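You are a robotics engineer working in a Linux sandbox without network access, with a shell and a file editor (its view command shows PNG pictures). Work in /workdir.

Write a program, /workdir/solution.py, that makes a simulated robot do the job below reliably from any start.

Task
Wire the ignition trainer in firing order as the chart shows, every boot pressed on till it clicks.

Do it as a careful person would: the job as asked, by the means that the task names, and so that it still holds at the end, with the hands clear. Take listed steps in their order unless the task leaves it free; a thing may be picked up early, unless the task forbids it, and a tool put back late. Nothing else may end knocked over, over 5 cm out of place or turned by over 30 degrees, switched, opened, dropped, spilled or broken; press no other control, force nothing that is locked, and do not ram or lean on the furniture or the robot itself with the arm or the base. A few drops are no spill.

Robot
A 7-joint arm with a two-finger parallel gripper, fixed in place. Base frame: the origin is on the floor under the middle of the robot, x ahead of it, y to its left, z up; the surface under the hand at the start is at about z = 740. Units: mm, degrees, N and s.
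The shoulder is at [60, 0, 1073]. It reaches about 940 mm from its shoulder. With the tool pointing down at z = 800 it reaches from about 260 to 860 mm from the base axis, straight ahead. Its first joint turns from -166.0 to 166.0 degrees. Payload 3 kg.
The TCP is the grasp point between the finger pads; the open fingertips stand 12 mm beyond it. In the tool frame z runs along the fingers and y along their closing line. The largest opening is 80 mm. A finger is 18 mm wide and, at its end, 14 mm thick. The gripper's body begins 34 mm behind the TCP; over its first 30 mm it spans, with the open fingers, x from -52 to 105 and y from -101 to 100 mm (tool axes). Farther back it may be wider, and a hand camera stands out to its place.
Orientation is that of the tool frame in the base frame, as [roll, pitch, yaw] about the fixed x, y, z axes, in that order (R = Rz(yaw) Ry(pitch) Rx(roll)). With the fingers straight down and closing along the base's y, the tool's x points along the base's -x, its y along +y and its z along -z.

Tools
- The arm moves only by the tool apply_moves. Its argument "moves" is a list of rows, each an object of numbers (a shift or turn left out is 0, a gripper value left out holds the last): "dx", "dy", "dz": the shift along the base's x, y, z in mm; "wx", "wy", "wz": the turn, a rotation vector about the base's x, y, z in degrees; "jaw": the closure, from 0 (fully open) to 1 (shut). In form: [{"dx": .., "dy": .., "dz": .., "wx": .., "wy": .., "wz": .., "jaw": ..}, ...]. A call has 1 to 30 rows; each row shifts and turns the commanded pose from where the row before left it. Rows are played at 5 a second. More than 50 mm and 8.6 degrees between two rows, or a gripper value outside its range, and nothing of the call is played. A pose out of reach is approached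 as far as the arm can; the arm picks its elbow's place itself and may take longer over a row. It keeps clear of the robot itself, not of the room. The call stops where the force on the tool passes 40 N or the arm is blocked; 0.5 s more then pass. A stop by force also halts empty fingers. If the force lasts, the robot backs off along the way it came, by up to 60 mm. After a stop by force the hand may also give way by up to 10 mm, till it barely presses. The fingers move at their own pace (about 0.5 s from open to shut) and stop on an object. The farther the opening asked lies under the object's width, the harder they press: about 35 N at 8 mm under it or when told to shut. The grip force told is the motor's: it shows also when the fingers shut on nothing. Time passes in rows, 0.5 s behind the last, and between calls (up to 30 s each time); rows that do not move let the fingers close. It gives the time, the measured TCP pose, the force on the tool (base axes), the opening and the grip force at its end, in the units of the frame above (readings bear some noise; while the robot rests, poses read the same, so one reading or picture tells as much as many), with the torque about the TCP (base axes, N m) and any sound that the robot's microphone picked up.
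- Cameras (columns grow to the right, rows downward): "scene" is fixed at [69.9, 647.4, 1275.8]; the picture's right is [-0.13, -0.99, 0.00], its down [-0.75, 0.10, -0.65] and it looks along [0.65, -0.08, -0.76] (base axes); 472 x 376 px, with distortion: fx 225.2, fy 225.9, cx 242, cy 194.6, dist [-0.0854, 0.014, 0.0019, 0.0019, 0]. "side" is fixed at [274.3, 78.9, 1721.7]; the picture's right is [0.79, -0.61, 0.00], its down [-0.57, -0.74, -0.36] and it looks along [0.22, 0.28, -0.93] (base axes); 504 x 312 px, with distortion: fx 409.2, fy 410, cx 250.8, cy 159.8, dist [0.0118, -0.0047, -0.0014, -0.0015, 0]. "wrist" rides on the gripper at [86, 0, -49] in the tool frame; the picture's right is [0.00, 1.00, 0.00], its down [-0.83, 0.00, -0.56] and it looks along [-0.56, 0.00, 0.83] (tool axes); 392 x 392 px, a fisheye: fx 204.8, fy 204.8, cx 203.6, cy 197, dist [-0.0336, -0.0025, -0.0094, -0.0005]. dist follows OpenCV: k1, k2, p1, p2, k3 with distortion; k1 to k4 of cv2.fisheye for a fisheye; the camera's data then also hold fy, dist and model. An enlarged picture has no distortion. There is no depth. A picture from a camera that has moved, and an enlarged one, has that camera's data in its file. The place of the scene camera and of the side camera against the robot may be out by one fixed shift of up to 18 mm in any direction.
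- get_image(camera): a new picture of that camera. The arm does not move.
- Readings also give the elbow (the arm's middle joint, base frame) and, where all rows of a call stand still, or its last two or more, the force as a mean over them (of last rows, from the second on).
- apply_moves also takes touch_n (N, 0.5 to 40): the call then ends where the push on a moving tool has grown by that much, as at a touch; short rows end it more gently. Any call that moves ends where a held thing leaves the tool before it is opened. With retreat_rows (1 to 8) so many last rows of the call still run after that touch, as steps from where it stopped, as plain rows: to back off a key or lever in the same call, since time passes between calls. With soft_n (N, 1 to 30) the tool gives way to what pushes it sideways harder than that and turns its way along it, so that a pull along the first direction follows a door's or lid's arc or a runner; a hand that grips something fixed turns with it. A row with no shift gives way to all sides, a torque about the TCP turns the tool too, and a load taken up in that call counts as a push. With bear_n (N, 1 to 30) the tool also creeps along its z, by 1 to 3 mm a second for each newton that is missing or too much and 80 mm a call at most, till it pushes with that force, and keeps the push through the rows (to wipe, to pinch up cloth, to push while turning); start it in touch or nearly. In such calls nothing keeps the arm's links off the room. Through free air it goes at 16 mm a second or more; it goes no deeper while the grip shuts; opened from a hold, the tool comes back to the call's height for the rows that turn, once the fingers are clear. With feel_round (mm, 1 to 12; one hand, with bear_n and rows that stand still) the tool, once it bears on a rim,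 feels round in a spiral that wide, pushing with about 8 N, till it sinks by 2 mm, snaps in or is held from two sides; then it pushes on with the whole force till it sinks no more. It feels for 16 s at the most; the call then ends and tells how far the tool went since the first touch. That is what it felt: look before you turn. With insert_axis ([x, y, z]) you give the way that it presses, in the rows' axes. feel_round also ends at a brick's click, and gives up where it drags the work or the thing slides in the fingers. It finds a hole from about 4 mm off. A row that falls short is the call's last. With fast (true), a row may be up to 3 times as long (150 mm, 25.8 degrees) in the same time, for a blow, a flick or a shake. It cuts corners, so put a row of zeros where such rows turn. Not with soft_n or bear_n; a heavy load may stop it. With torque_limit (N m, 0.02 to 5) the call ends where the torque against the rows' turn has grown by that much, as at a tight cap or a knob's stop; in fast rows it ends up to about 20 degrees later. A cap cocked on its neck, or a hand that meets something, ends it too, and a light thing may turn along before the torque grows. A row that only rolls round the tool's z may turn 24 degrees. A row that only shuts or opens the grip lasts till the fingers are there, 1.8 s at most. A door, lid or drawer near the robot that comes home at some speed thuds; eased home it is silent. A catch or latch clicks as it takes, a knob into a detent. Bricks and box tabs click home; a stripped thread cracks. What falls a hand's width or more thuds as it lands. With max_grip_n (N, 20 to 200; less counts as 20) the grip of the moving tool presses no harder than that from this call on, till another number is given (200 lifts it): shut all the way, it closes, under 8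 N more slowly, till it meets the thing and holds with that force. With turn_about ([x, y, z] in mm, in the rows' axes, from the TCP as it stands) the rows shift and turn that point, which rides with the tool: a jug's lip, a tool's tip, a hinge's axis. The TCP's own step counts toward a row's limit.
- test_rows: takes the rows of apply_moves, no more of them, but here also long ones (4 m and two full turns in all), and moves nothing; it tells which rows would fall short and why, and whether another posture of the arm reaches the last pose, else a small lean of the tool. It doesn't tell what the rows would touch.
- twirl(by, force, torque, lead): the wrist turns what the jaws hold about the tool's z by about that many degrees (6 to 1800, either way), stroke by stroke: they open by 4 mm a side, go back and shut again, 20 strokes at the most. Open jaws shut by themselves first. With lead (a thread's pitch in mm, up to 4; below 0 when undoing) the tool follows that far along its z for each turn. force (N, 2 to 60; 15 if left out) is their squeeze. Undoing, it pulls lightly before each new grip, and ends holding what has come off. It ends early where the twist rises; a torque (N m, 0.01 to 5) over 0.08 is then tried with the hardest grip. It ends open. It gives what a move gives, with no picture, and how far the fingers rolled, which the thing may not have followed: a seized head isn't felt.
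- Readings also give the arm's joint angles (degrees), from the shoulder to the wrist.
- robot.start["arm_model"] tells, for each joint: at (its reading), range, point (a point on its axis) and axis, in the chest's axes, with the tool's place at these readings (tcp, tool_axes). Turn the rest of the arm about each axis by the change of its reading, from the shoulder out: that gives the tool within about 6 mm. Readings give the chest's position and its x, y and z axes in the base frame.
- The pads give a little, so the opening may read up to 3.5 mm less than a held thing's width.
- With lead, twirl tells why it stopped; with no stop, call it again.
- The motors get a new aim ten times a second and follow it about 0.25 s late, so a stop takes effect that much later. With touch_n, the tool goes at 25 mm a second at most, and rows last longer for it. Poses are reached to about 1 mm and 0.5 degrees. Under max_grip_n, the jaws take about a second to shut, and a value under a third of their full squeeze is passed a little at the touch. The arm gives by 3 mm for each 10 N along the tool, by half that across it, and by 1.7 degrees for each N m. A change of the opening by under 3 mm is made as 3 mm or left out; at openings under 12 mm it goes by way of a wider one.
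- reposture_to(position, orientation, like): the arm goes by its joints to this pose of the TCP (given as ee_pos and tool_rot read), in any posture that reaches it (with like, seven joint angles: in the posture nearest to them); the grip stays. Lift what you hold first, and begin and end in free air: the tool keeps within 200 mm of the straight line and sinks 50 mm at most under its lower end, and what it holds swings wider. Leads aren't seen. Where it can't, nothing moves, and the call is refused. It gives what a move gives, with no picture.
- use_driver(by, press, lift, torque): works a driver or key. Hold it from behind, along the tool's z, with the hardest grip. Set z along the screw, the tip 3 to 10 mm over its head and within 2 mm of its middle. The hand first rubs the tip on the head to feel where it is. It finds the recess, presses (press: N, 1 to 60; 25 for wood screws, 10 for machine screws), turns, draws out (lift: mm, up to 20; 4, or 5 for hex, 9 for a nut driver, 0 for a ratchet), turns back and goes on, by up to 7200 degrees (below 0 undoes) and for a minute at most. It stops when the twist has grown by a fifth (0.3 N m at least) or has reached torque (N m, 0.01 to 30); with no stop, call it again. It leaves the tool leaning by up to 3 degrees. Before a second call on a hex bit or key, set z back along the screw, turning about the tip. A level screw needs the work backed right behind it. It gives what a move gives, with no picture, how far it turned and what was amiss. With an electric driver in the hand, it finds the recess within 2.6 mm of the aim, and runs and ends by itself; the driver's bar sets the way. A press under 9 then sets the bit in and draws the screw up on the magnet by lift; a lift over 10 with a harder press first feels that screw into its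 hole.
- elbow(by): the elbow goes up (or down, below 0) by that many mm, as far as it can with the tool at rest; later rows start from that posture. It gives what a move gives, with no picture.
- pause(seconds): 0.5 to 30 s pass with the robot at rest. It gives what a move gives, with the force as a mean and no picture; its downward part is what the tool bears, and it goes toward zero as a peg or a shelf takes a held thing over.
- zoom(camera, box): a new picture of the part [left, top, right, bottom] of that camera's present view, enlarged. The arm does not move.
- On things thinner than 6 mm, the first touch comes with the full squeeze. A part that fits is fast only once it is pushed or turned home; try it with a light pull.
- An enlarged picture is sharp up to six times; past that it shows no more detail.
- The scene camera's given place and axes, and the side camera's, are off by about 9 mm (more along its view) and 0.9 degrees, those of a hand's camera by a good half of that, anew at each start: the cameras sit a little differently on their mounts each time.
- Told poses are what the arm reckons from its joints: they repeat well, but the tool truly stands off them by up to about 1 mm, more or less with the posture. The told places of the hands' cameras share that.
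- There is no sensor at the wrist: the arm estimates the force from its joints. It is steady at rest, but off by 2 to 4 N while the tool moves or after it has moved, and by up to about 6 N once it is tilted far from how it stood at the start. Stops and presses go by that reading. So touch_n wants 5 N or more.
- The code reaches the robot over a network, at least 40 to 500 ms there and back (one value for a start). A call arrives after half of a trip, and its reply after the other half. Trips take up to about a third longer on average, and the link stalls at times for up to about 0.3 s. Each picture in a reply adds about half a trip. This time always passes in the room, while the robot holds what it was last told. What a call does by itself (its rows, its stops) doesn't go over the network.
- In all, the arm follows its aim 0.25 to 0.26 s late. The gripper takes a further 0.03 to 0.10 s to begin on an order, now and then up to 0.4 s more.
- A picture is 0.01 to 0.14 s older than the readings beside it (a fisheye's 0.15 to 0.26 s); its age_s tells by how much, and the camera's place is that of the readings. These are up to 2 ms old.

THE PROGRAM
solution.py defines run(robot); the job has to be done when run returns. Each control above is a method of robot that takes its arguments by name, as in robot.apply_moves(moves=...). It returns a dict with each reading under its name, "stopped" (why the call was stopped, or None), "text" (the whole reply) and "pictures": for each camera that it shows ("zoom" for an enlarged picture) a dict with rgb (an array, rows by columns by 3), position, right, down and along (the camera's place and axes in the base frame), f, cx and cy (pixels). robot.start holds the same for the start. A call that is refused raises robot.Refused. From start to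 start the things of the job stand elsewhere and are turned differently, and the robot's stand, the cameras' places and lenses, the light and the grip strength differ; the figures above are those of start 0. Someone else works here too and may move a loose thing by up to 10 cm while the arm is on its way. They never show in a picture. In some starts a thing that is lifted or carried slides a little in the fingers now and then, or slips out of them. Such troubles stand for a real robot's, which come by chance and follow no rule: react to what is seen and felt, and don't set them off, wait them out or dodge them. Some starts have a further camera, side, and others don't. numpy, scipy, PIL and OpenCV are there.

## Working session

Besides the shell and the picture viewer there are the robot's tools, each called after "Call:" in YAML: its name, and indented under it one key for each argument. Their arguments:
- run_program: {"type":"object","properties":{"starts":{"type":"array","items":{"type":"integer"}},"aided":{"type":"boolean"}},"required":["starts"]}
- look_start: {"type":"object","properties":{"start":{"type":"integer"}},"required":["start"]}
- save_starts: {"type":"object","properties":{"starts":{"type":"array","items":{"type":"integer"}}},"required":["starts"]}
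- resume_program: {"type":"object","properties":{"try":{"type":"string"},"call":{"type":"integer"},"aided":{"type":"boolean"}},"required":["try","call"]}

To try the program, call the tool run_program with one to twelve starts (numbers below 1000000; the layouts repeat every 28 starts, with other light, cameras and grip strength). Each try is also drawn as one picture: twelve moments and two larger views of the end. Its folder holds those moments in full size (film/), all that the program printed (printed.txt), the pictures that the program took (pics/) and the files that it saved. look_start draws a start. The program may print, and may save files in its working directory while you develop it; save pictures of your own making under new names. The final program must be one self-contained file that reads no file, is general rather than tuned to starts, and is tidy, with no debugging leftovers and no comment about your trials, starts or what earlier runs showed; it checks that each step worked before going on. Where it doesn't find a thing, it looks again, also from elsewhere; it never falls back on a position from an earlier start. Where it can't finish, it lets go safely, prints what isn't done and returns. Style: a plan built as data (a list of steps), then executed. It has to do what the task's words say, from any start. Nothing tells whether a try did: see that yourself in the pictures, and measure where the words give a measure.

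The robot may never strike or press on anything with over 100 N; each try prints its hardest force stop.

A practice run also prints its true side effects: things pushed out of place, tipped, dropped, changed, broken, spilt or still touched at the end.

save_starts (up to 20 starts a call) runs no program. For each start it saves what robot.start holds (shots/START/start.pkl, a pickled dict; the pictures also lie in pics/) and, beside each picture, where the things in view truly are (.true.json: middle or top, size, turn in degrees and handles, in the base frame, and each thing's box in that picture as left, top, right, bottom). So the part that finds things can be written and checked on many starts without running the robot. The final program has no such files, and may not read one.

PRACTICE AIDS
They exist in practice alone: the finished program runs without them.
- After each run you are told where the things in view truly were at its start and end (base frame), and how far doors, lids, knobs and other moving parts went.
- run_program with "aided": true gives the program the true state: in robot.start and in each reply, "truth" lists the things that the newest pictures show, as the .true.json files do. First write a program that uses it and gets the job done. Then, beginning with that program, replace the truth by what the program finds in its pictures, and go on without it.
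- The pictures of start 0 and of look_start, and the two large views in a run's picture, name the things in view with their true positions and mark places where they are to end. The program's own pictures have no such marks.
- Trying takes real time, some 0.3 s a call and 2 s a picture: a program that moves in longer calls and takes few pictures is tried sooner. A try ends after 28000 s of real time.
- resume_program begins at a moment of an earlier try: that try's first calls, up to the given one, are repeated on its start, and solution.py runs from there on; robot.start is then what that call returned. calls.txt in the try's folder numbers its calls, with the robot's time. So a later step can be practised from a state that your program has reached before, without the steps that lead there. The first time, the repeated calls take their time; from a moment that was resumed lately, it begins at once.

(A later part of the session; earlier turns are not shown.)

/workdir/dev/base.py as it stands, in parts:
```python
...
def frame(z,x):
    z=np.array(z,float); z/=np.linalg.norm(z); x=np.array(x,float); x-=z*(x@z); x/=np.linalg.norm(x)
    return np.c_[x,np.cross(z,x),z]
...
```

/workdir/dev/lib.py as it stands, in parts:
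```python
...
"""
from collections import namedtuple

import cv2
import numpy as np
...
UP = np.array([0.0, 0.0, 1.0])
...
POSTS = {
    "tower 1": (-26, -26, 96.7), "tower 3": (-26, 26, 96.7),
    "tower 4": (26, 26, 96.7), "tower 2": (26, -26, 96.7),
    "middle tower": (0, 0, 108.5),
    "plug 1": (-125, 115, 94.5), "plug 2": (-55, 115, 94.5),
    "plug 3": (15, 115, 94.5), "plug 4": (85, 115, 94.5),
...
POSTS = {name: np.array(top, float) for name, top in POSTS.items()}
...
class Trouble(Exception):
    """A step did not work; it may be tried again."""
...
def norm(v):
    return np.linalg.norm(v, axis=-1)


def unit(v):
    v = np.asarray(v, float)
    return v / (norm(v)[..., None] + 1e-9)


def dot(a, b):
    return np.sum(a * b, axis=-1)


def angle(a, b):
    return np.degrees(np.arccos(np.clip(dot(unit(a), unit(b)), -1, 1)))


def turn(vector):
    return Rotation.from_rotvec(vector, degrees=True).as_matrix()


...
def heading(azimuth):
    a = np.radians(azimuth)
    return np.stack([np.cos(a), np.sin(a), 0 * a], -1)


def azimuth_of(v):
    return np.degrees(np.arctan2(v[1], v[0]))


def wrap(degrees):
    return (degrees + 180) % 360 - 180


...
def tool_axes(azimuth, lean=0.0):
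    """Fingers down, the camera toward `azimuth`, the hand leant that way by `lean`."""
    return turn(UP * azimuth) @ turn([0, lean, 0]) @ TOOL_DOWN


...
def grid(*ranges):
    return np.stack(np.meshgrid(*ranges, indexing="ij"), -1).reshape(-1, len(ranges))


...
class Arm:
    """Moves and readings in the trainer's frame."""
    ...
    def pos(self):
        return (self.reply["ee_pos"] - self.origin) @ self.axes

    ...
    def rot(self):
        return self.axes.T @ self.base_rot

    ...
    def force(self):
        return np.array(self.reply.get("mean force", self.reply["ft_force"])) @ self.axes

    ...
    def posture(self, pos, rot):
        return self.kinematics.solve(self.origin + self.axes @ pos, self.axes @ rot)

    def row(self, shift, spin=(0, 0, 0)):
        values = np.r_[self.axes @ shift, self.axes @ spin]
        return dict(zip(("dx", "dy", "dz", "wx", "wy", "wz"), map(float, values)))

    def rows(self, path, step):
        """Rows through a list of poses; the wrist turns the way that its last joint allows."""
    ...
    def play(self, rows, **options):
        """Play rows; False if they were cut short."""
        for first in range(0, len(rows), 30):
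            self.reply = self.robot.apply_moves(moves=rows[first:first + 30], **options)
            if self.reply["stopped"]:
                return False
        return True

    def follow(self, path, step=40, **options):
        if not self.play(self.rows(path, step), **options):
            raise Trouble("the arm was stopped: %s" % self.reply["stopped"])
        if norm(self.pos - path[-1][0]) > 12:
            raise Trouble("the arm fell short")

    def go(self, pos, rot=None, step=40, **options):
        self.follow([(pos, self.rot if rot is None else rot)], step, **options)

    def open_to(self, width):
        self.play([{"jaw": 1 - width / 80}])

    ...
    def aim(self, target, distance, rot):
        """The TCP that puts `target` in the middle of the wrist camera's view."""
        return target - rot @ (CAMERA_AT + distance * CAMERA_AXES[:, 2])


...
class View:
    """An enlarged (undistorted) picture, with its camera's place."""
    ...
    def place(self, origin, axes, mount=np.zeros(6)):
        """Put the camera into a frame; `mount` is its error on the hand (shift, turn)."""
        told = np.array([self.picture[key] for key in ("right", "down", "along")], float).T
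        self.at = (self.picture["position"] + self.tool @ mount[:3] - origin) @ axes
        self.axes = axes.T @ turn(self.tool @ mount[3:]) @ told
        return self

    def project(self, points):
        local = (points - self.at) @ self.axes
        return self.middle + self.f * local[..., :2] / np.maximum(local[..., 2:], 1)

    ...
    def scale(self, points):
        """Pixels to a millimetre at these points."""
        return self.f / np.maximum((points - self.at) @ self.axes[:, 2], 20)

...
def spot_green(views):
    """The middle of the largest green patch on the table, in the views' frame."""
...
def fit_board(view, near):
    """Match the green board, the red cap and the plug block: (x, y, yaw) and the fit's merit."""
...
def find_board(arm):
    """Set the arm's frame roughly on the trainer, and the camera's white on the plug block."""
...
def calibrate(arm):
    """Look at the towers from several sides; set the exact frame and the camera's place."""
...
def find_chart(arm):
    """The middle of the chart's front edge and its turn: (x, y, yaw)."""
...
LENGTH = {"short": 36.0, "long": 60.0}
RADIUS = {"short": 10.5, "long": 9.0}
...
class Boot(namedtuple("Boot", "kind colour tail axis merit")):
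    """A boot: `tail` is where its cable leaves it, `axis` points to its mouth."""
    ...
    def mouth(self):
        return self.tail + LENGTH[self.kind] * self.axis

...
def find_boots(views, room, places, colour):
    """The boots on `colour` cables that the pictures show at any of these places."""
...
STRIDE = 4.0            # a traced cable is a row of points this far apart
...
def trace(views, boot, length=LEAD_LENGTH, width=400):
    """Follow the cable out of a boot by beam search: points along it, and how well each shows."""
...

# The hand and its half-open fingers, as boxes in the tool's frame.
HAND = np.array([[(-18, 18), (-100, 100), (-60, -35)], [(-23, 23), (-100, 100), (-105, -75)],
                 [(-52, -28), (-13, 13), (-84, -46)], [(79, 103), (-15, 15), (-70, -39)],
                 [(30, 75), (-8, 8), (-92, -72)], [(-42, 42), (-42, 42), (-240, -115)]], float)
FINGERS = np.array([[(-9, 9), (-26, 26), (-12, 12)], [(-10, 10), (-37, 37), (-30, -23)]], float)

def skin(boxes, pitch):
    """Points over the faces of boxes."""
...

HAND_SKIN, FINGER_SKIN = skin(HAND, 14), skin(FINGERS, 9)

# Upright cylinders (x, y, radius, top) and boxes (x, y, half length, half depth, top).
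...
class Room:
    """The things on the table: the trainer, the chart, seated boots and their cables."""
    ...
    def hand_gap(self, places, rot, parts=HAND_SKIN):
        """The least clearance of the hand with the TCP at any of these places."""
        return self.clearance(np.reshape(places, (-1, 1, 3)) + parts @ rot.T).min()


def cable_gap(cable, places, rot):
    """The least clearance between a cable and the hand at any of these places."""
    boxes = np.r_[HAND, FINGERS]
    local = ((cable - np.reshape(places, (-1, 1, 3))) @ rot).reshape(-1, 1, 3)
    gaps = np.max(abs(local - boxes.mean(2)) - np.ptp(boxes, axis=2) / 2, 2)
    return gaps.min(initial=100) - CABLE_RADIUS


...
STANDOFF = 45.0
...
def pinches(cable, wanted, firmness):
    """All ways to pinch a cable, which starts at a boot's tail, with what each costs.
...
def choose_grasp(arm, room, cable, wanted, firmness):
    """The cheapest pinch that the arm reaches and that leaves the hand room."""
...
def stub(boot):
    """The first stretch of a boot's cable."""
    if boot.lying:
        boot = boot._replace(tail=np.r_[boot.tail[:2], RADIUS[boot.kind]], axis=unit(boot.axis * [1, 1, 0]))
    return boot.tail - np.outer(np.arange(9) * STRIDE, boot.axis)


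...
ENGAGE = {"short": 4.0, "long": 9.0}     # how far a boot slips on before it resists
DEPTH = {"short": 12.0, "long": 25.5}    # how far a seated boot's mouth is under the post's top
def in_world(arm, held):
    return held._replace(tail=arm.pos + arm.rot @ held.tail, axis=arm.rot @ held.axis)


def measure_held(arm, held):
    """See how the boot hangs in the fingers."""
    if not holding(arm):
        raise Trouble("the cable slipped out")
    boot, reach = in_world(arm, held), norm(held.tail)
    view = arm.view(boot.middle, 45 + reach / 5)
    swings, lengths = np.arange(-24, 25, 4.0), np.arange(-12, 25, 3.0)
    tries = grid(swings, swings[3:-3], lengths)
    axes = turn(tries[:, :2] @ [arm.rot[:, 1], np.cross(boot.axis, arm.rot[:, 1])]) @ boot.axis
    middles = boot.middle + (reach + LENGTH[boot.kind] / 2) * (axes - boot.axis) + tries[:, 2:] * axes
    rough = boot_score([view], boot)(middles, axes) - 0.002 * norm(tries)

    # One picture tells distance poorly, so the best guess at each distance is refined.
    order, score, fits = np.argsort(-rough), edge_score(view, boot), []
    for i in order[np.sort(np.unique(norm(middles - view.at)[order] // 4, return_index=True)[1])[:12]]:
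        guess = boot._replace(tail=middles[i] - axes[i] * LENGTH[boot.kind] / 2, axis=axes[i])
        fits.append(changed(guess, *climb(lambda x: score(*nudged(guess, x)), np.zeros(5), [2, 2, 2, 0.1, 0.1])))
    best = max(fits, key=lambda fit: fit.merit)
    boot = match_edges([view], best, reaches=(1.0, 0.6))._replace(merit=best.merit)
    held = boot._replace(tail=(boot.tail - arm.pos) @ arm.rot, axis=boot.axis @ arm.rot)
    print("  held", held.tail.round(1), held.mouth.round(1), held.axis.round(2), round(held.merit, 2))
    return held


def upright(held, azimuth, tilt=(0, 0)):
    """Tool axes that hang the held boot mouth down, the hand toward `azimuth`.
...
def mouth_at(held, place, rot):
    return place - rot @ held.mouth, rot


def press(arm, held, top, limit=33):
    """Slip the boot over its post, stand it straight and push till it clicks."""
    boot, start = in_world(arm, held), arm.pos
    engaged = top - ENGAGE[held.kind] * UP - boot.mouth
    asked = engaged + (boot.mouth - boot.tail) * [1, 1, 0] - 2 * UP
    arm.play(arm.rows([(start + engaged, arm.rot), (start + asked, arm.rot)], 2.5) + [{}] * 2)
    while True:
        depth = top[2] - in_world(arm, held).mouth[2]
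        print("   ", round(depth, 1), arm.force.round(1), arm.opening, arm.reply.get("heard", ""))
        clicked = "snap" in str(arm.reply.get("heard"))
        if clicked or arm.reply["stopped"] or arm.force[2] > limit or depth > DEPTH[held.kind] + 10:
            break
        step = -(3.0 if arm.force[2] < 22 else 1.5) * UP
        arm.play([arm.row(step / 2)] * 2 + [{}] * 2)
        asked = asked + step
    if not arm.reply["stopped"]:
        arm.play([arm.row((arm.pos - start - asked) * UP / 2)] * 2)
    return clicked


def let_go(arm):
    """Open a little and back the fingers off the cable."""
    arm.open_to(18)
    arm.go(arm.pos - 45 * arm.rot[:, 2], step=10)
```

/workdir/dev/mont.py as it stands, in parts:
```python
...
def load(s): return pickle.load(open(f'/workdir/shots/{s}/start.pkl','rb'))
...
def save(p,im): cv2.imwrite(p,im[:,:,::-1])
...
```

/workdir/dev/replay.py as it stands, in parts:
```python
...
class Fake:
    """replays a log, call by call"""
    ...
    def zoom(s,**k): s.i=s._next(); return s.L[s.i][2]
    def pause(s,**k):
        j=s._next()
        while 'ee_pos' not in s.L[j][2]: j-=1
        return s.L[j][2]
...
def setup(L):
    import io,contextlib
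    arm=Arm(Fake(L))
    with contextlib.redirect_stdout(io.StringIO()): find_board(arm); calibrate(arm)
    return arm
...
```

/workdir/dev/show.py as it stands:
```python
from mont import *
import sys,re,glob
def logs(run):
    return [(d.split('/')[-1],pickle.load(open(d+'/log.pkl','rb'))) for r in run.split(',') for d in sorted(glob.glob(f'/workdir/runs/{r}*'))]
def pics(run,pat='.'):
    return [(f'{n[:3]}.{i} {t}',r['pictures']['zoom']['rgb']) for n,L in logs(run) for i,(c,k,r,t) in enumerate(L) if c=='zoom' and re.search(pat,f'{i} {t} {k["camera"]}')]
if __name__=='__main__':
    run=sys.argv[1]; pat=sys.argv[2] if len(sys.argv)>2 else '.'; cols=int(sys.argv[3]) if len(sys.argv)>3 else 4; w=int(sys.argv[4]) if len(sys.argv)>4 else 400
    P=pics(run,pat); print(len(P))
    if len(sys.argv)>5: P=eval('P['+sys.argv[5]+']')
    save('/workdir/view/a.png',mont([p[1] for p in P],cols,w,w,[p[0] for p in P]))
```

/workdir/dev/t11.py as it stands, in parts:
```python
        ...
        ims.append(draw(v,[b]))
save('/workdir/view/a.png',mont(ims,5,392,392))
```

```bash
cd /workdir/dev; cat > t13.py <<'E'
from replay import *
import io,contextlib,time
n,L=logs('022')[0]; arm=setup(L); U=np.load('U.npy')
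def seated(post):
    k='long' if 'plug' in post else 'short'
    return Boot(k,'red',POSTS[post]+(LENGTH[k]-DEPTH[k])*UP,-UP,1)
for plug,done in (('plug 1',[]),('plug 2',['plug 1','tower 1']),('plug 3',['plug 1','tower 1','plug 2','tower 2'])):
    room=Room(np.array([8,228,-2.])); room.seated={p:seated(p) for p in done+[plug]}; print(plug)
    for d in (270,285,300,320):
        c=(seated(plug).tail+U@turn(-UP*d))[::-1]; best={}
        for cost,g in pinches(c,heading(0),0.25):
            if g.reach not in (24,40,56,72): continue
            cost-=0.8*g.reach
            if g.reach in best and cost>best[g.reach][0]: continue
            fg=room.hand_gap(g.pos,g.rot,FINGER_SKIN)
            if fg<1 or room.hand_gap(g.pos,g.rot)<3: continue
            ready=g.pos+STANDOFF*g.side; way=[g.pos,(g.pos+ready)/2]+[ready+r*UP for r in (0,25,50,100,150)]
            gap=min(room.hand_gap(way,g.rot),room.hand_gap(way[1:],g.rot,FINGER_SKIN)); own=cable_gap(c[round(g.reach/STRIDE)+20:],way,g.rot)
            tot=cost+4*max(0,11-gap)+3*max(0,6-own)
            if gap>3 and (g.reach not in best or tot<best[g.reach][0]) and arm.posture(g.pos,g.rot)[1]>8: best[g.reach]=(round(tot),round(cost),'gap',round(gap),'own',round(own),'az',round(azimuth_of(g.side)),'yz',round(float(g.rot[2,1]),2),g.slant)
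        print(' d',d); [print('    ',r,best[r]) for r in sorted(best)]
E
python t13.py
```

```text
plug 1
 d 270
 d 285
     40.0 (112, 18, 'gap', 4, 'own', -16, 'az', 70, 'yz', -0.26, 45)
     56.0 (48, 9, 'gap', 7, 'own', -1, 'az', 21, 'yz', -0.19, 45)
     72.0 (32, 2, 'gap', 8, 'own', 0, 'az', 11, 'yz', -0.4, 45)
 d 300
     40.0 (109, 34, 'gap', 8, 'own', -15, 'az', 80, 'yz', -0.28, 38)
     56.0 (64, 37, 'gap', 4, 'own', 17, 'az', 23, 'yz', 0.23, 45)
     72.0 (40, 9, 'gap', 7, 'own', 0, 'az', 22, 'yz', -0.2, 45)
 d 320
     56.0 (37, 16, 'gap', 8, 'own', 3, 'az', 52, 'yz', -0.19, 45)
     72.0 (38, 12, 'gap', 10, 'own', -1, 'az', 52, 'yz', -0.39, 45)
plug 2
 d 270
     56.0 (93, 11, 'gap', 4, 'own', -12, 'az', 28, 'yz', -0.15, 45)
     72.0 (49, 14, 'gap', 5, 'own', 2, 'az', -1, 'yz', 0.01, 45)
 d 285
     56.0 (60, 19, 'gap', 5, 'own', 0, 'az', 21, 'yz', 0.02, 45)
     72.0 (37, 35, 'gap', 11, 'own', 10, 'az', 11, 'yz', 0.22, 45)
 d 300
     40.0 (81, 19, 'gap', 7, 'own', -10, 'az', 61, 'yz', -0.53, 45)
     56.0 (55, 37, 'gap', 7, 'own', 17, 'az', 23, 'yz', 0.23, 45)
     72.0 (20, 17, 'gap', 11, 'own', 5, 'az', 13, 'yz', 0.02, 45)
 d 320
     56.0 (26, 12, 'gap', 10, 'own', 2, 'az', 52, 'yz', -0.39, 45)
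     72.0 (12, 6, 'gap', 12, 'own', 4, 'az', -5, 'yz', -0.04, 45)
plug 3
 d 270
     56.0 (57, 28, 'gap', 4, 'own', 10, 'az', 0, 'yz', 0.02, 52)
     72.0 (19, 18, 'gap', 12, 'own', 6, 'az', -1, 'yz', -0.2, 52)
 d 285
     56.0 (6, 0, 'gap', 12, 'own', 4, 'az', 3, 'yz', -0.38, 45)
     72.0 (4, 4, 'gap', 19, 'own', 8, 'az', 2, 'yz', -0.57, 45)
 d 300
     24.0 (41, 2, 'gap', 3, 'own', 3, 'az', 13, 'yz', -0.27, 45)
     40.0 (4, 4, 'gap', 13, 'own', 7, 'az', 4, 'yz', -0.08, 45)
     56.0 (7, 0, 'gap', 22, 'own', 4, 'az', 4, 'yz', -0.34, 45)
     72.0 (4, 4, 'gap', 30, 'own', 7, 'az', 4, 'yz', -0.54, 45)
 d 320
     24.0 (38, 19, 'gap', 7, 'own', 5, 'az', 23, 'yz', -0.6, 45)
     40.0 (13, 9, 'gap', 10, 'own', 7, 'az', 24, 'yz', -0.08, 45)
     56.0 (10, 2, 'gap', 15, 'own', 3, 'az', 15, 'yz', -0.3, 45)
     72.0 (6, 4, 'gap', 29, 'own', 5, 'az', 5, 'yz', -0.47, 45)
```

```bash
cd /workdir/dev; cat > t14.py <<'E'
from replay import *
import json,pickle
n,L=logs('022')[0]; arm=Arm(Fake(L)); arm.axes=turn(UP*-45)
caps=[]
for s in range(28):
    st=pickle.load(open(f'/workdir/shots/{s}/start.pkl','rb'))
    T=json.load(open(f'/workdir/shots/{s}/pics/000_scene.true.json'))['things']
    if s==0: print([t['name'] for t in T]); print([t for t in T if 'coil' in t['name']])
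    p=st['pictures']['side' if 'side' in st['pictures'] else 'scene']
    v=View(dict(p)).place(np.array([0,0,740.]),np.eye(3)); near=spot_green([v]); pose,m=fit_board(v,near); caps.append(pose[:2])
print(np.array(caps).round().astype(int).tolist()); np.save('caps.npy',caps)
for cap in ((570,401),(570,224),(287,401),(287,224)):
    arm.origin=np.r_[cap,740.]; print(cap)
    for post in ('plug 1','plug 2','plug 3','plug 4','tower 1','tower 2'):
        print('  ',post,[(z,[az for az in range(300,421,10) if arm.posture(np.r_[POSTS[post][:2],z],tool_axes(az,50))[1]>5][::1][-1:]) for z in (150,270,390,430)])
E
python t14.py
```

```text
['plug lead', 'long boot', 'short boot', 'plug lead', 'long boot', 'short boot', 'plug lead', 'long boot', 'short boot', 'plug lead', 'long boot', 'short boot', 'coil lead', 'short boot']
[{'name': 'coil lead', 'centre': [349.0, 378.0, 804.0], 'corners': [[383.0, 461.0, 854.0], [333.0, 423.0, 871.0], [405.0, 263.0, 751.0], [405.0, 263.0, 751.0]], 'top_z': 888.0, 'box': [303, 198, 360, 244]}]
[[456, 371], [381, 359], [475, 357], [463, 365], [397, 356], [285, 393], [386, 366], [393, 290], [467, 231], [456, 281], [511, 393], [516, 328], [539, 291], [494, 332], [431, 335], [492, 259], [380, 362], [492, 342], [475, 276], [501, 280], [433, 270], [576, 269], [403, 285], [476, 369], [482, 377], [467, 376], [506, 339], [450, 322]]
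(570, 401)
   plug 1 [(150, [370]), (270, [370]), (390, [360]), (430, [360])]
   plug 2 [(150, [360]), (270, [360]), (390, [350]), (430, [350])]
   plug 3 [(150, [360]), (270, [360]), (390, [350]), (430, [340])]
   plug 4 [(150, [350]), (270, [350]), (390, [340]), (430, [340])]
   tower 1 [(150, [420]), (270, [420]), (390, [400]), (430, [390])]
   tower 2 [(150, [420]), (270, [410]), (390, [390]), (430, [390])]
(570, 224)
   plug 1 [(150, [410]), (270, [400]), (390, [390]), (430, [380])]
   plug 2 [(150, [400]), (270, [390]), (390, [380]), (430, [370])]
   plug 3 [(150, [380]), (270, [380]), (390, [370]), (430, [360])]
   plug 4 [(150, [360]), (270, [360]), (390, [350]), (430, [350])]
   tower 1 [(150, [420]), (270, [420]), (390, [420]), (430, [420])]
   tower 2 [(150, [420]), (270, [420]), (390, [420]), (430, [420])]
(287, 401)
   plug 1 [(150, [420]), (270, [420]), (390, [420]), (430, [420])]
   plug 2 [(150, [420]), (270, [420]), (390, [420]), (430, [420])]
   plug 3 [(150, [420]), (270, [420]), (390, [420]), (430, [420])]
   plug 4 [(150, [420]), (270, [420]), (390, [420]), (430, [420])]
   tower 1 [(150, [420]), (270, [420]), (390, [420]), (430, [420])]
   tower 2 [(150, [420]), (270, [420]), (390, [420]), (430, [420])]
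(287, 224)
   plug 1 [(150, [420]), (270, [420]), (390, [420]), (430, [420])]
   plug 2 [(150, [420]), (270, [420]), (390, [420]), (430, [420])]
   plug 3 [(150, [420]), (270, [420]), (390, [420]), (430, [420])]
   plug 4 [(150, [420]), (270, [420]), (390, [420]), (430, [420])]
   tower 1 [(150, [420]), (270, [420]), (390, [420]), (430, [420])]
   tower 2 [(150, [420]), (270, [420]), (390, [420]), (430, [420])]
```

```bash
cd /workdir/dev; cat > t15.py <<'E'
from replay import *
import json,pickle
caps=np.load('caps.npy'); R=turn(UP*-45)
W=np.zeros((7*200,4*420,3),np.uint8)+255
for s in range(28):
    T={}
    for f in glob.glob(f'/workdir/shots/{s}/pics/*.true.json'):
        for t in json.load(open(f))['things']: T[(t['name'],tuple(t['centre']))]=t
    o=np.array([s%4*420+220,s//4*200+110]); P=lambda p:tuple((o+((np.array(p)-np.r_[caps[s],740])@R)[:2]*[.42,-.42]).astype(int).tolist())
    Q=lambda x,y:tuple((o+np.array([x,y])*[.42,-.42]).astype(int).tolist())
    cv2.rectangle(W,Q(-180,-55),Q(140,145),(0,150,0),1); cv2.circle(W,Q(0,0),22,(200,0,0),1); cv2.putText(W,str(s),Q(-30,160),0,.5,(0,0,0),1)
    for t in T.values():
        if 'lead' in t['name']:
            cv2.polylines(W,[np.array([P(c) for c in t['corners']])],False,(255,0,0) if 'plug' in t['name'] else (0,0,255),1)
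        if 'boot' in t['name']: cv2.circle(W,P(t['centre']),5,(0,0,0),-1 if 'long' in t['name'] else 1)
save('/workdir/view/a.png',W)
E
python t15.py
```

```text
(no output)
```

View /workdir/view/a.png

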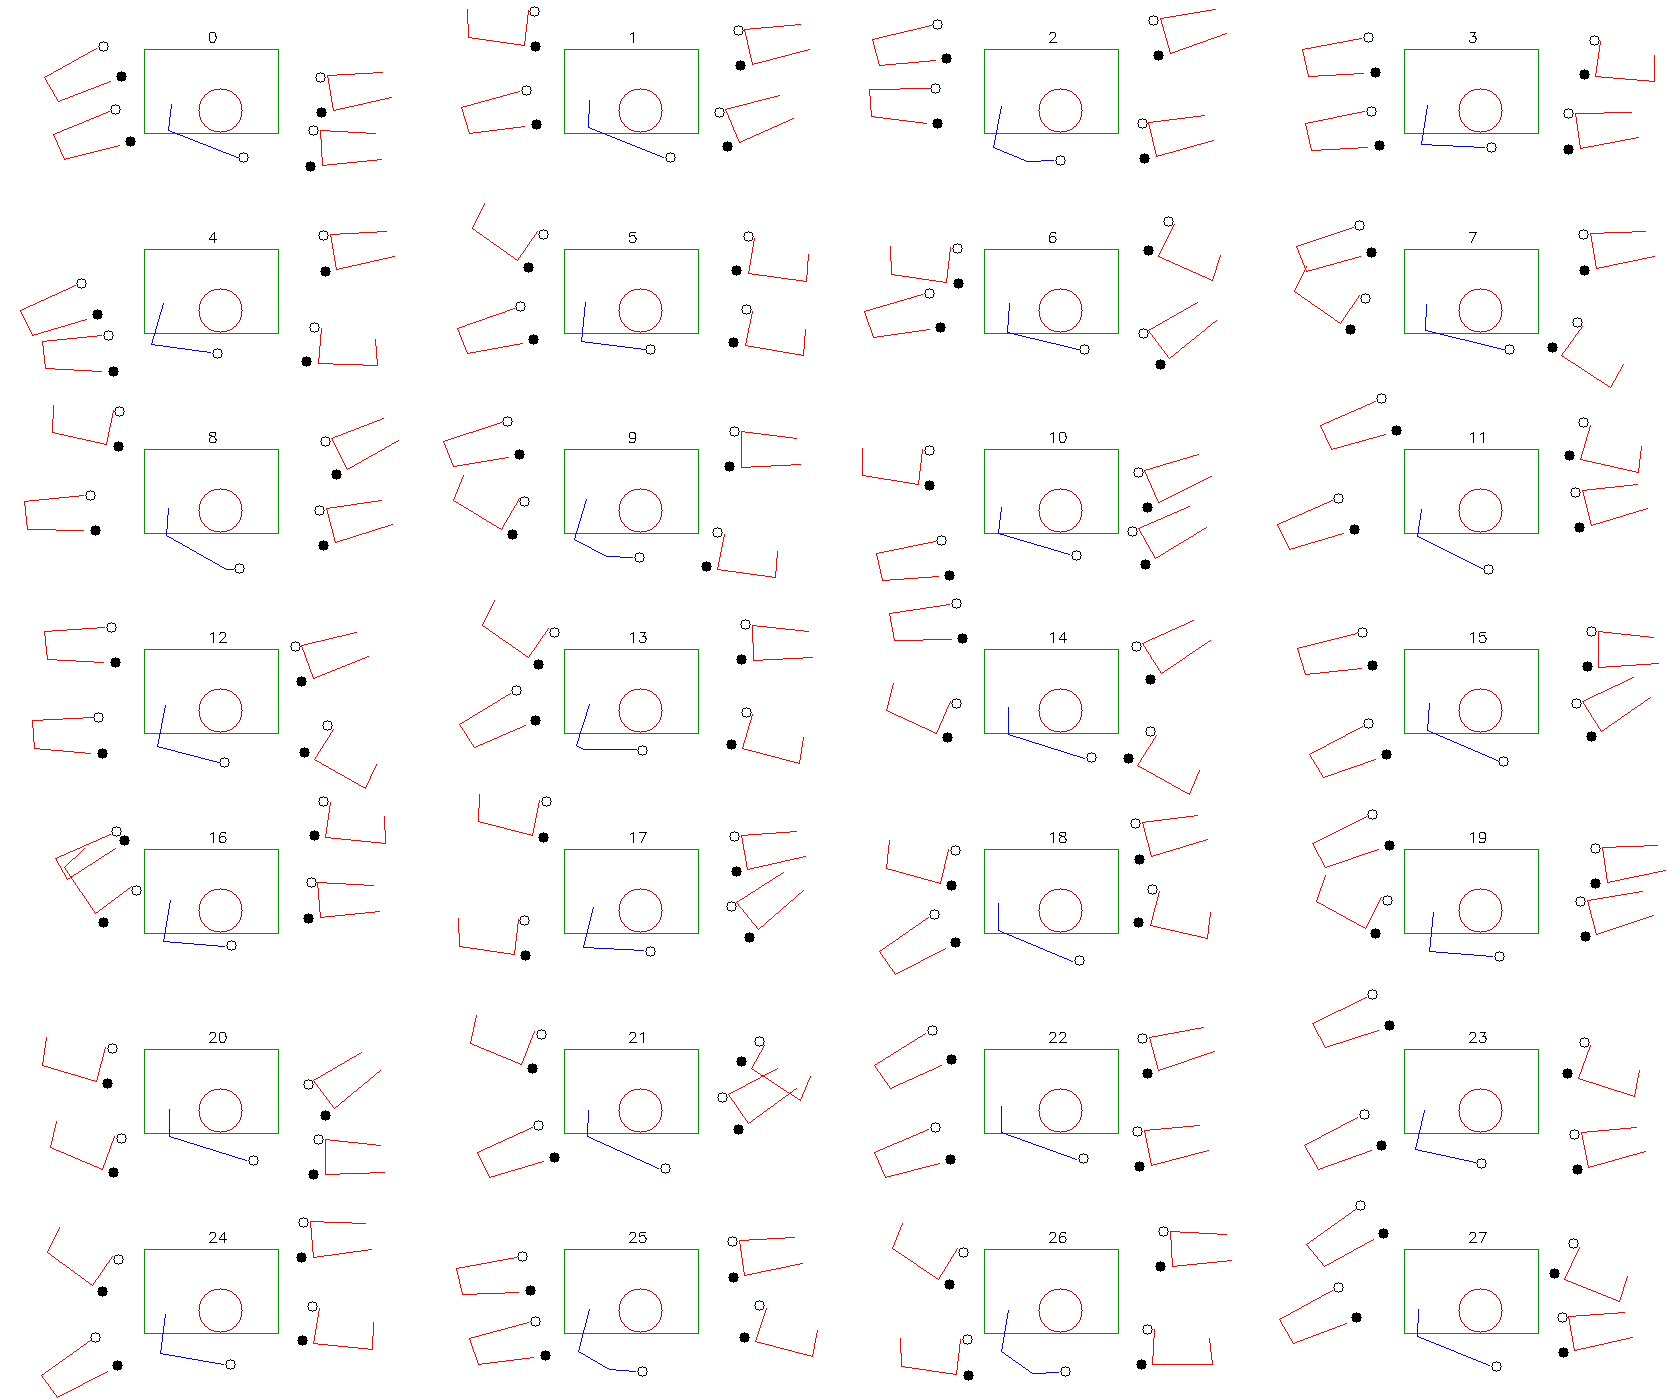

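```bash
cd /workdir/dev; cat > t16.py <<'E'
from replay import *
import json,pickle,io,contextlib,time
caps=np.load('caps.npy'); R=turn(UP*-45)
n,L=logs('022')[0]; arm=Arm(Fake(L)); arm.axes=R
for s in range(28):
    T={}; arm.origin=np.r_[caps[s],740.]
    for f in glob.glob(f'/workdir/shots/{s}/pics/*.true.json'):
        for t in json.load(open(f))['things']: T[(t['name'],tuple(t['centre']))]=t
    P=lambda p:(np.array(p)-arm.origin)@R
    C=np.array([P(c) for t in T.values() if 'lead' in t['name'] for c in t['corners']])
    blue=[P(t['corners'][-1]) for t in T.values() if 'coil' in t['name']][0]
    room=Room(np.array([0,220,0.])); out=[]
    for t in T.values():
        if 'boot' not in t['name']: continue
        c=P(t['centre']); kind=t['name'][:-5]
        if kind=='short' and norm(c-blue)>25: continue
        if kind=='long' and c[0]<0 and c[1]<150: continue
        tail=C[norm(C-c).argmin()]; ax=unit((c-tail)*[1,1,0]); b=Boot(kind,'red',c-ax*LENGTH[kind]/2,ax,1); t0=time.time()
        f=io.StringIO()
        try:
            with contextlib.redirect_stdout(f): g=choose_grasp(arm,room,stub(b),UP,1)
            m=[int(arm.posture(g.pos+h*UP,g.rot)[1]) for h in (45,330)]
            out.append(f"{kind[0]}{c[:2].round().astype(int).tolist()}{round(azimuth_of(ax))}:c{f.getvalue().split()[-1]}"+(f' M{m}' if min(m)<5 else ''))
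        except Trouble: out.append(f"{kind[0]}{c[:2].round().astype(int).tolist()}{round(azimuth_of(ax))}:NONE {time.time()-t0:.0f}s")
    print(s,' '.join(out))
E
python t16.py
```

```text
0 l[217, -134]-179:c13 l[243, -6]-171:c13 s[57, -114]-7:NONE 0s
1 l[209, -87]-160:c13 l[-249, 151]-4:c16 l[239, 106]-173:c13 s[72, -114]-2:NONE 0s
2 l[202, -116]-170:c13 l[235, 130]-168:c45 s[1, -119]2:c16
3 l[211, -94]-176:c13 l[248, 85]170:c13 s[26, -89]-2:c66
4 l[207, -123]171:c13 l[251, 92]-173:c13 s[-5, -104]-7:c59
5 l[223, -77]165:c13 l[231, 95]165:c13 s[26, -95]-5:c51
6 l[239, -130]-148:c13 l[210, 141]152:c13 s[59, -94]0:NONE 0s
7 l[172, -90]141:c13 l[249, 95]-173:c13 s[71, -95]0:NONE 0s
8 l[248, -85]-167:c13 l[-243, 151]-9:c13 l[278, 84]-154:c59 M[30, -90] s[47, -140]5:c26
9 l[157, -134]165:c13 l[213, 103]179:c13 s[-2, -114]-5:c27
10 l[203, -129]-153:c13 l[209, 7]-158:c16 M[26, -90] s[38, -108]-5:c52
11 l[237, -42]-170:c13 l[-198, 188]19:c13 l[213, 130]161:c13 M[24, -90] s[21, -141]-5:c27
12 l[202, -101]145:c13 l[195, 67]-162:c41 M[26, -90] s[12, -126]-7:c27
13 l[217, -82]159:c13 l[241, 119]177:c27 s[6, -96]-5:c57
14 l[162, -116]145:c13 l[-232, 169]4:c13 l[216, 72]-152:c16 s[75, -112]7:c47
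15 l[265, -63]-152:c13 M[33, -90] l[256, 103]179:c27 s[57, -121]-5:c68
16 l[210, -20]-177:c13 l[-227, 166]43:c13 l[224, 177]170:c13 s[28, -85]2:c56
17 l[260, -64]-143:c13 M[31, -90] l[-229, 174]-9:c27 l[229, 91]-170:c27 s[26, -98]-5:c45
18 l[188, -29]162:c13 l[189, 121]-169:c16 M[27, -90] s[45, -120]5:c29
19 l[250, -64]-167:c13 l[-215, 154]22:c13 l[275, 64]-176:c27 s[46, -111]0:c45
20 l[222, -153]177:c13 l[251, -13]-145:c13 s[79, -121]-2:NONE 0s
21 l[234, -46]-150:c59 M[32, -90] l[243, 116]141:c16 s[61, -140]2:c29
22 l[190, -136]-171:c13 l[208, 87]-166:c13 s[57, -116]5:c45 M[9, 0]
23 l[232, -142]-170:c13 l[-216, 201]24:c13 l[208, 86]158:c13 s[5, -127]-5:c23
24 l[196, -73]167:c13 l[194, 124]-177:c16 M[25, -90] s[24, -130]-5:c27
25 l[249, -67]161:c13 l[222, 78]-173:c16 s[7, -147]-2:c16
26 l[194, -129]176:c13 l[239, 103]180:c27 s[13, -146]7:c13
27 l[198, -101]-173:c13 l[-230, 183]33:c13 l[177, 87]152:c13 s[38, -134]-2:c34
```

```bash
cd /workdir; python - <<'E'
p='src/b_arm.py'; s=open(p).read()
s=s.replace('''    def row(self, shift, spin=(0, 0, 0)):''','''    def reaches(self, pos, rot):
        return self.posture(pos, rot)[1] > 6

    def within_reach(self, pos, rot):
        """The pose, drawn toward the arm's base as far as needed."""
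        home = unit(-self.origin @ self.axes * [1, 1, 0] - pos * [1, 1, 0])
        places = [pos + shift * home for shift in range(0, 200, 20)]
        return next((place for place in places if self.reaches(place, rot)), pos), rot

    def row(self, shift, spin=(0, 0, 0)):''')
open(p,'w').write(s)

p='src/f_room.py'; s=open(p).read()
s=s.replace('''# The hand and its half-open fingers, as boxes in the tool's frame.''','''# The hand and its shut fingers, as boxes in the tool's frame.''')
s=s.replace("[(-9, 9), (-26, 26), (-12, 12)], [(-10, 10), (-37, 37), (-30, -23)]","[(-9, 9), (-13, 13), (-12, 12)], [(-10, 10), (-24, 24), (-30, -23)]")
s=s.replace('''HAND_SKIN, FINGER_SKIN = skin(HAND, 14), skin(FINGERS, 9)
''','''def fingers(opening):
    return FINGERS + np.outer([0, 1, 0], [-opening / 2, opening / 2])


@lru_cache
def finger_skin(opening):
    return skin(fingers(opening), 9)


HAND_SKIN = skin(HAND, 14)
''')
s=s.replace("def cable_gap(cable, places, rot):","def cable_gap(cable, places, rot, opening):").replace("boxes = np.r_[HAND, FINGERS]","boxes = np.r_[HAND, fingers(opening)]")
open(p,'w').write(s)
p='src/a_head.py'; s=open(p).read()
s=s.replace("from collections import namedtuple\n","from collections import namedtuple\nfrom functools import lru_cache\n")
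open(p,'w').write(s)
p='src/d_trainer.py'; s=open(p).read()
import re
s=re.sub(r'(?m)^(\s*print\(.*\))$',r'\1  # dev',s); open(p,'w').write(s)
E
cat > src/g_hand.py <<'E'
# ---------------------------------------------------------------- taking a boot by its cable

TRAVEL = 340.0       # TCP height that clears the leads' arches and the chart
PINCH = 16.0         # the cable is best pinched this far behind the boot
FIRM_REACH = 23.0    # from farther behind, it would buckle before the boot clicks
STANDOFF = 45.0

Grasp = namedtuple("Grasp", "pos rot side reach slant opening")


def travel(arm, pos, rot):
    """Go over the top of everything to a pose."""
    height = max(TRAVEL, pos[2])
    path = [arm.within_reach(np.r_[arm.pos[:2], height], arm.rot)] if arm.pos[2] < height - 20 else []
    arm.follow(path + [arm.within_reach(np.r_[pos[:2], height], rot), (pos, rot)])


def pinches(cable, wanted, firmness):
    """All ways to pinch a cable, which starts at a boot's tail, with what each costs.

    The fingers come from `side`, slanted toward the boot. They may be skewed against the
    cable, which then yields to them. `firmness` weighs the wish to come from `wanted`.
    """
    for index in range(round(PINCH / STRIDE), min(len(cable) - 2, 28), 2):
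        reach, tangent = index * STRIDE, unit(cable[index - 2] - cable[index + 2])
        first = unit(wanted - dot(wanted, tangent) * tangent)
        for roll in range(-120, 121, 10):
            side = turn(tangent * roll) @ first
            for skew in (skew for skew in range(-48, 49, 12) if abs(skew) <= 1.5 * reach):
                axis, opening = turn(side * skew) @ tangent, round(24 + 22 * np.tan(np.radians(abs(skew))))
                for slant in (45, 52, 38):
                    sine, cosine = np.sin(np.radians(slant)), np.cos(np.radians(slant))
                    x, z = sine * axis + cosine * side, cosine * axis - sine * side
                    cost = (firmness * abs(roll) + skew ** 2 / 40 + 2 * abs(slant - 45)
                            + 0.8 * reach + 10 * (reach > FIRM_REACH))
                    if z[2] < -0.3:
                        yield cost, Grasp(cable[index], np.c_[x, np.cross(z, x), z], side, reach, slant, opening)


def choose_grasp(arm, room, cable, wanted, firmness):
    """The cheapest pinch that the arm reaches and that leaves the hand room."""
    others = np.vstack([np.zeros((0, 3)), *room.cables.values()])
    best, least = None, np.inf
    for cost, grasp in sorted(pinches(cable, wanted, firmness), key=lambda option: option[0]):
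        if cost > least:
            break
        tips = finger_skin(grasp.opening)
        shallow = np.clip(0.7 - room.hand_gap(grasp.pos, grasp.rot, tips), 1, None)
        grasp = grasp._replace(pos=grasp.pos + shallow * grasp.side)
        if shallow > 8 or room.hand_gap(grasp.pos, grasp.rot) < 3:
            continue
        ready = grasp.pos + STANDOFF * grasp.side
        way = [grasp.pos, (grasp.pos + ready) / 2] + [ready + rise * UP for rise in (0, 25, 50, 100, 150)]
        gap = min(room.hand_gap(way, grasp.rot), room.hand_gap(way[1:], grasp.rot, tips))
        own = cable_gap(cable[round(grasp.reach / STRIDE) + 20:], way, grasp.rot, grasp.opening)
        other = cable_gap(others, way, grasp.rot, grasp.opening)
        cost += 5 * max(0, 9 - gap) + 3 * max(0, 4 - own) + max(0, 6 - other)
        if gap > 3 and cost < least and arm.reaches(grasp.pos, grasp.rot) and arm.reaches(ready, grasp.rot):
            best, least = grasp, cost
            info = round(gap), round(own), round(other)  # dev
    if best is None:
        raise Trouble("there is no room to pinch the cable")
    print("  grasp", best.pos.round(), "side", best.side.round(2), "y", best.rot[:, 1].round(2), best.reach, best.slant, best.opening, info, round(least))  # dev
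    return best


def holding(arm):
    return 3 < arm.opening < 9


def pinch(arm, boot, grasp):
    """Go in from the standoff and close; returns the boot as expected in the tool's frame."""
    arm.open_to(grasp.opening)
    arm.go(grasp.pos + 8 * grasp.side, grasp.rot, step=15)
    arm.play(arm.rows([(grasp.pos, grasp.rot)], 3), touch_n=9)
    arm.open_to(0)
    print("  pinched", arm.opening, (arm.pos - grasp.pos).round(1), arm.force.round(1))  # dev
    if not holding(arm):
        raise Trouble("the fingers did not close on one cable")
    axis = turn([0, grasp.slant, 0]) @ UP
    return boot._replace(tail=grasp.reach * axis, axis=axis)


def stub(boot):
    """The first stretch of a boot's cable."""
    if boot.lying:
        boot = boot._replace(tail=np.r_[boot.tail[:2], RADIUS[boot.kind]], axis=unit(boot.axis * [1, 1, 0]))
    return boot.tail - np.outer(np.arange(11) * STRIDE, boot.axis)


def look_closely(arm, room, boot, grasp):
    """See the boot anew from both sides of the place where the hand waits."""
    ready, views = grasp.pos + STANDOFF * grasp.side, []
    hand = np.r_[HAND_SKIN, finger_skin(grasp.opening)]
    for way in (-1, 1):
        places = [ready + way * shift * grasp.rot[:, 1] for shift in (30, 20, 10)]
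        clear = [place for place in places if room.hand_gap(place, grasp.rot, hand) > 5 and arm.reaches(place, grasp.rot)]
        arm.go((clear + [ready])[0], grasp.rot)
        views.append(arm.view(boot.middle, 60))
    around = np.arange(-45, 46, 3.0)
    found = [other for other in find_boots(views, room, boot.middle + grid(around, around, around), boot.colour)
             if other.kind == boot.kind and norm(other.middle - boot.middle) < 45]
    if not found:
        raise Trouble("the %s boot is not where it was seen" % boot.kind)
    return min(found, key=lambda other: norm(other.middle - boot.middle))


def take_loose(arm, room, boot):
    """Pinch the cable of a boot that lies about."""
    grasp = choose_grasp(arm, room, stub(boot), UP, 1)
    arm.open_to(grasp.opening)
    travel(arm, grasp.pos + STANDOFF * grasp.side, grasp.rot)
    for _ in range(4):
        before, boot = boot, look_closely(arm, room, boot, grasp)
        print("  close", boot.middle.round(1), boot.axis.round(2), round(boot.merit, 2))  # dev
        grasp = choose_grasp(arm, room, stub(boot), UP, 1)
        arm.go(grasp.pos + STANDOFF * grasp.side, grasp.rot, step=20)
        if norm(boot.tail - before.tail) < 8 and angle(boot.axis, before.axis) < 15:
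            break
    return pinch(arm, boot, grasp)


def view_arch(arm, room, boot):
    """Pictures of the cable that stands over a seated boot, from three sides."""
    arm.open_to(80)
    middle, views = boot.tail + [20, -45, 10], []
    for azimuth in (395, 360, 325):
        rot = tool_axes(azimuth, 12)
        travel(arm, *arm.within_reach(arm.aim(middle, 290, rot), rot))
        views.append(arm.view(middle, 145))
    return views


def take_hanging(arm, room, post):
    """Pinch the free end of the lead that is seated on `post`."""
    arm.robot.tag = "arch"  # dev
    views = view_arch(arm, room, room.seated[post])
    arm.robot.tag = ""  # dev
    cable, showing = trace(views, room.seated[post])
    print("  arch", cable[-1].round(), round(azimuth_of(cable[50] - cable[0]) % 360), showing.mean().round(2), showing[-6:].round(1))  # dev
    cable = cable[::-1]
    boot = Boot("short", "red", cable[0], unit(cable[0] - cable[3]), 0)
    grasp = choose_grasp(arm, room, cable, heading(0), 0.25)
    travel(arm, grasp.pos + STANDOFF * grasp.side, grasp.rot)
    return pinch(arm, boot, grasp)


E
python - <<'E'
p='/workdir/src/h_seat.py'; s=open(p).read()
s=s.replace('''round(held.merit, 2))
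    return held''','''round(held.merit, 2), boot.mouth.round(1), round(angle(boot.axis, -UP)))  # dev
    return held''').replace('''arm.reply.get("heard", ""))
''','''arm.reply.get("heard", ""))  # dev
''').replace('''    view = arm.view(boot.middle, 45 + reach / 5)
''','''    arm.robot.tag = "held"  # dev
    view = arm.view(boot.middle, 45 + reach / 5)
    arm.robot.tag = ""  # dev
''')
s=s[:s.index('def let_go')]+'''def hover(arm, held, top, rot):
    """Bring the boot's mouth to just over a post, by sight."""
    for height in (20, 9, 9, 9, 9):
        arm.follow([mouth_at(held, top + height * UP, rot)], step=10)
        held = measure_held(arm, held)
        if height < 10 and norm(in_world(arm, held).mouth - top - height * UP) < 2.5:
            arm.follow([mouth_at(held, top + 3 * UP, rot)], step=3)
            return held
    raise Trouble("the boot does not hold still in the fingers")


def shorten(arm, held, top):
    """Hang the boot on its post, let the fingers glide down the cable and pinch it again."""
    arm.follow([mouth_at(held, top - (ENGAGE[held.kind] + 2) * UP, arm.rot)], step=3)
    shot(arm, "hung")  # dev
    arm.open_to(14)
    tail = top + (LENGTH[held.kind] - ENGAGE[held.kind]) * UP
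    arm.go(tail + PINCH * UP, step=8)
    arm.open_to(0)
    shot(arm, "slid")  # dev
    return measure_held(arm, held._replace(tail=(tail - arm.pos) @ arm.rot, axis=-UP @ arm.rot))


def seat(arm, held, top, rot):
    """Put the held boot on a post and press it home."""
    held = hover(arm, held, top, rot)
    if norm(held.tail) > FIRM_REACH:
        held = shorten(arm, held, top)
        if norm((in_world(arm, held).mouth - top)[:2]) > 4:
            arm.go(arm.pos + 20 * UP, step=10)
            held = hover(arm, held, top, rot)
    if not press(arm, held, top):
        raise Trouble("the boot did not click")


def let_go(arm, distance):
    """Open a little and back the fingers off the cable."""
    arm.open_to(18)
    back = -arm.rot[:, 2]
    arm.follow([(arm.pos + 30 * back, arm.rot)], step=10)
    arm.follow([arm.within_reach(arm.pos + (distance - 30) * back, arm.rot)], step=25)


'''
open(p,'w').write(s)
E
cat > src/i_job.py <<'E'
# ---------------------------------------------------------------- the job

Step = namedtuple("Step", "post kind colour anchor azimuth")

PLAN = [
    Step("plug 1", "long", "red", None, 395),
    Step("tower 1", "short", "red", "plug 1", 390),
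    Step("middle tower", "short", "blue", None, 360),
    Step("plug 2", "long", "red", None, 395),
    Step("tower 2", "short", "red", "plug 2", 385),
    Step("plug 3", "long", "red", None, 395),
    Step("tower 3", "short", "red", "plug 3", 358),
    Step("plug 4", "long", "red", None, 395),
    Step("tower 4", "short", "red", "plug 4", 342),
]

CARRY = 400.0        # TCP height at which a dangling lead clears the arches
AREAS = {"left": ((-280, 30), (140, 260)), "right": ((240, 10), (140, 260)), "front": ((0, -120), (200, 80))}


def survey(arm, room, area, colour, sides):
    """The boots that lie in one area of the table."""
    (x, y), (wide, deep) = AREAS[area]
    middle, views = np.array([x, y, 0.0]), []
    home = azimuth_of(-arm.origin @ arm.axes - middle)
    arm.open_to(80)
    arm.robot.tag = "survey"  # dev
    for side in sides:
        rot = tool_axes(home + side)
        travel(arm, *arm.within_reach(arm.aim(middle, 450, rot), rot))
        views.append(arm.view(middle, max(wide, deep)))
    arm.robot.tag = ""  # dev
    places = middle + grid(np.arange(-wide, wide, 4.0), np.arange(-deep, deep, 4.0), [10.0])
    boots = [boot for boot in find_boots(views, room, places, colour) if boot.merit > 0.38]
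    for b in boots: print("  seen", b.kind, b.middle.round(), b.axis.round(2), round(b.merit, 2))  # dev
    return boots


def find_loose(arm, room, step):
    areas = ["front"] if step.colour == "blue" else ["left", "right"] if step.post < "plug 3" else ["right", "left"]
    for area in areas:
        for sides in ((-50, 50), (-90, -20, 80)):
            boots = [boot for boot in survey(arm, room, area, step.colour, sides) if boot.kind == step.kind]
            if boots:
                return min(boots, key=lambda boot: boot.middle[1])
    raise Trouble("no loose %s boot was found" % step.kind)


def working_axes(arm, held, step, tilt, heights):
    """Upright tool axes for a post, as near to the step's azimuth as the arm reaches."""
    top = POSTS[step.post]
    for azimuth in range(step.azimuth, 310, -5):
        rot = upright(held, azimuth, tilt)
        if all(arm.reaches(*mouth_at(held, top + height * UP, rot)) for height in heights):
            print("  azimuth", azimuth)  # dev
            return rot
    raise Trouble("the arm does not reach %s" % step.post)


def bring_loose(arm, room, step):
    held, top = take_loose(arm, room, find_loose(arm, room, step)), POSTS[step.post]
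    if step.colour == "blue":
        rot = working_axes(arm, held, step, (0, 0), (0, 100))
        arm.follow([(arm.pos + 120 * UP, arm.rot), (np.array([20, -70, 270.0]), tool_axes(step.azimuth)),
                    mouth_at(held, top + 70 * UP, rot)], step=20)
        held = measure_held(arm, held)
        return held, upright(held, step.azimuth)
    rot = working_axes(arm, held, step, (9, 9), (-25, 120))
    arm.follow([arm.within_reach(arm.pos + rise * UP, arm.rot) for rise in (100, 300)], step=25)
    arm.follow([arm.within_reach(np.r_[arm.pos[0], 20, CARRY], rot), arm.within_reach(np.r_[top[:2], CARRY], rot),
                mouth_at(held, top + 100 * UP, rot)], step=25)
    arm.robot.pause(seconds=1.5)
    return measure_held(arm, held), rot


def bring_hanging(arm, room, step):
    held, top = take_hanging(arm, room, step.anchor), POSTS[step.post]
    shot(arm, "pinched")  # dev
    rot = working_axes(arm, held, step, (0, 0), (0, 30))
    rise = max(0, top[2] + 25 - in_world(arm, held).mouth[2])
    arm.follow([(arm.pos + rise * UP, arm.rot), mouth_at(held, top + 30 * UP, rot)], step=15)
    held = measure_held(arm, held)
    return held, working_axes(arm, held, step, (0, 0), (0, 30))


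def connect(arm, room, step):
    held, rot = (bring_hanging if step.anchor else bring_loose)(arm, room, step)
    top = POSTS[step.post]
    seat(arm, held, top, rot)
    shot(arm, "pressed " + step.post)  # dev
    room.seated[step.post] = Boot(step.kind, step.colour, top + (LENGTH[step.kind] - DEPTH[step.kind]) * UP, -UP, 1)
    let_go(arm, 50 if step.kind == "long" else 130)


def run(robot):
    arm = Arm(robot)
    arm.open_to(80)
    find_board(arm)
    calibrate(arm)
    room = Room(find_chart(arm))
    for step in PLAN:
        print("STEP", step.post)  # dev
        connect(arm, room, step)
        travel(arm, *arm.within_reach(np.r_[arm.pos[:2], TRAVEL], arm.rot)); shot(arm, "done " + step.post); truth(arm, step.post)  # dev
E
cat > dev/xc.py <<'E'
def shot(arm,tag,P=(-20,30,140),w=200):
    r=arm.robot; r.tag=tag
    for cam in ('scene',):
        p=r.start['pictures'][cam]; v=View(p).place(arm.origin,arm.axes); c=v.project(np.array(P,float)); h=w*v.scale(np.array(P,float)); H,W=p['rgb'].shape[:2]
        r.zoom(camera=cam,box=[float(max(0,c[0]-h)),float(max(0,c[1]-h*.8)),float(min(W,c[0]+h)),float(min(H,c[1]+h*.8))])
    r.tag=''
def truth(arm,tag):
    if 'truth' not in arm.robot.start: return
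    seen={}
    for cam in ('scene','side'):
        if cam not in arm.robot.start['pictures']: continue
        for t in arm.robot.get_image(camera=cam).get('truth',[]):
            c=(np.array(t['centre'])-arm.origin)@arm.axes
            if 'boot' in t['name'] and c[2]>13: seen[tuple((c/6).round())]=f"{t['name'][0]}{c.round().astype(int).tolist()}{t.get('tilt','')}"
    print('   T',' '.join(seen.values()))
E
cat > dev/wrap.py <<'E'
# ---- dev wrapper
import pickle, traceback, time, builtins
np.set_printoptions(suppress=True,linewidth=200)
_notes=[]
def print(*a,**k): _notes.append(f'{len(LOG.log):4d} '+' '.join(map(str,a)))
class _Log:
    def __init__(s,robot): s._r=robot; s.start=robot.start; s.Refused=robot.Refused; s.log=[('start',{},robot.start,'')]; s.tag=''
    def __getattr__(s,n):
        f=getattr(s._r,n)
        def call(**k):
            r=f(**k); s.log.append((n,k,r,s.tag)); return r
        return call
_run=run
def run(robot):
    global LOG
    LOG=_Log(robot); t0=time.process_time()
    try: _run(LOG)
    except Exception: _notes.append('!! '+traceback.format_exc()[-600:])
    finally:
        builtins.print('cpu',round(time.process_time()-t0),'last',[n for n in _notes if 'STEP' in n][-1:],*[n[-150:] for n in _notes if '!!' in n],sep=' ; ')
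        open('notes.txt','w').write('\n'.join(_notes)+'\n'); pickle.dump(LOG.log,open('log.pkl','wb'))
E
cat > dev/build.sh <<'E'
#!/bin/bash
# build.sh [extra.py] : dev build ; build.sh final : clean build
cd /workdir
cat src/[a-z]_*.py > dev/lib.py
if [ "$1" = final ]; then grep -v '# dev$' dev/lib.py > solution.py; else cat dev/lib.py dev/xc.py $@ dev/wrap.py > solution.py; fi
python -c "import ast;ast.parse(open('/workdir/solution.py').read())"
E
dev/build.sh; cd dev; python t16.py | grep -o 's\[.*' | tr '\n' ' '
```

```text
s[57, -114]-7:c92 s[72, -114]-2:c93 s[1, -119]2:c16 s[26, -89]-2:c82 s[-5, -104]-7:c91 s[26, -95]-5:c72 s[59, -94]0:c87 s[71, -95]0:c106 M[11, 0] s[47, -140]5:c27 M[10, 0] s[-2, -114]-5:c27 s[38, -108]-5:c62 s[21, -141]-5:c27 s[12, -126]-7:c27 s[6, -96]-5:c89 s[75, -112]7:c62 s[57, -121]-5:c68 s[28, -85]2:c74 s[26, -98]-5:c63 s[45, -120]5:c27 s[46, -111]0:c55 s[79, -121]-2:c93 M[11, 0] s[61, -140]2:c27 s[57, -116]5:c50 s[5, -127]-5:c27 s[24, -130]-5:c27 s[7, -147]-2:c16 s[13, -146]7:c13 s[38, -134]-2:c29 
```

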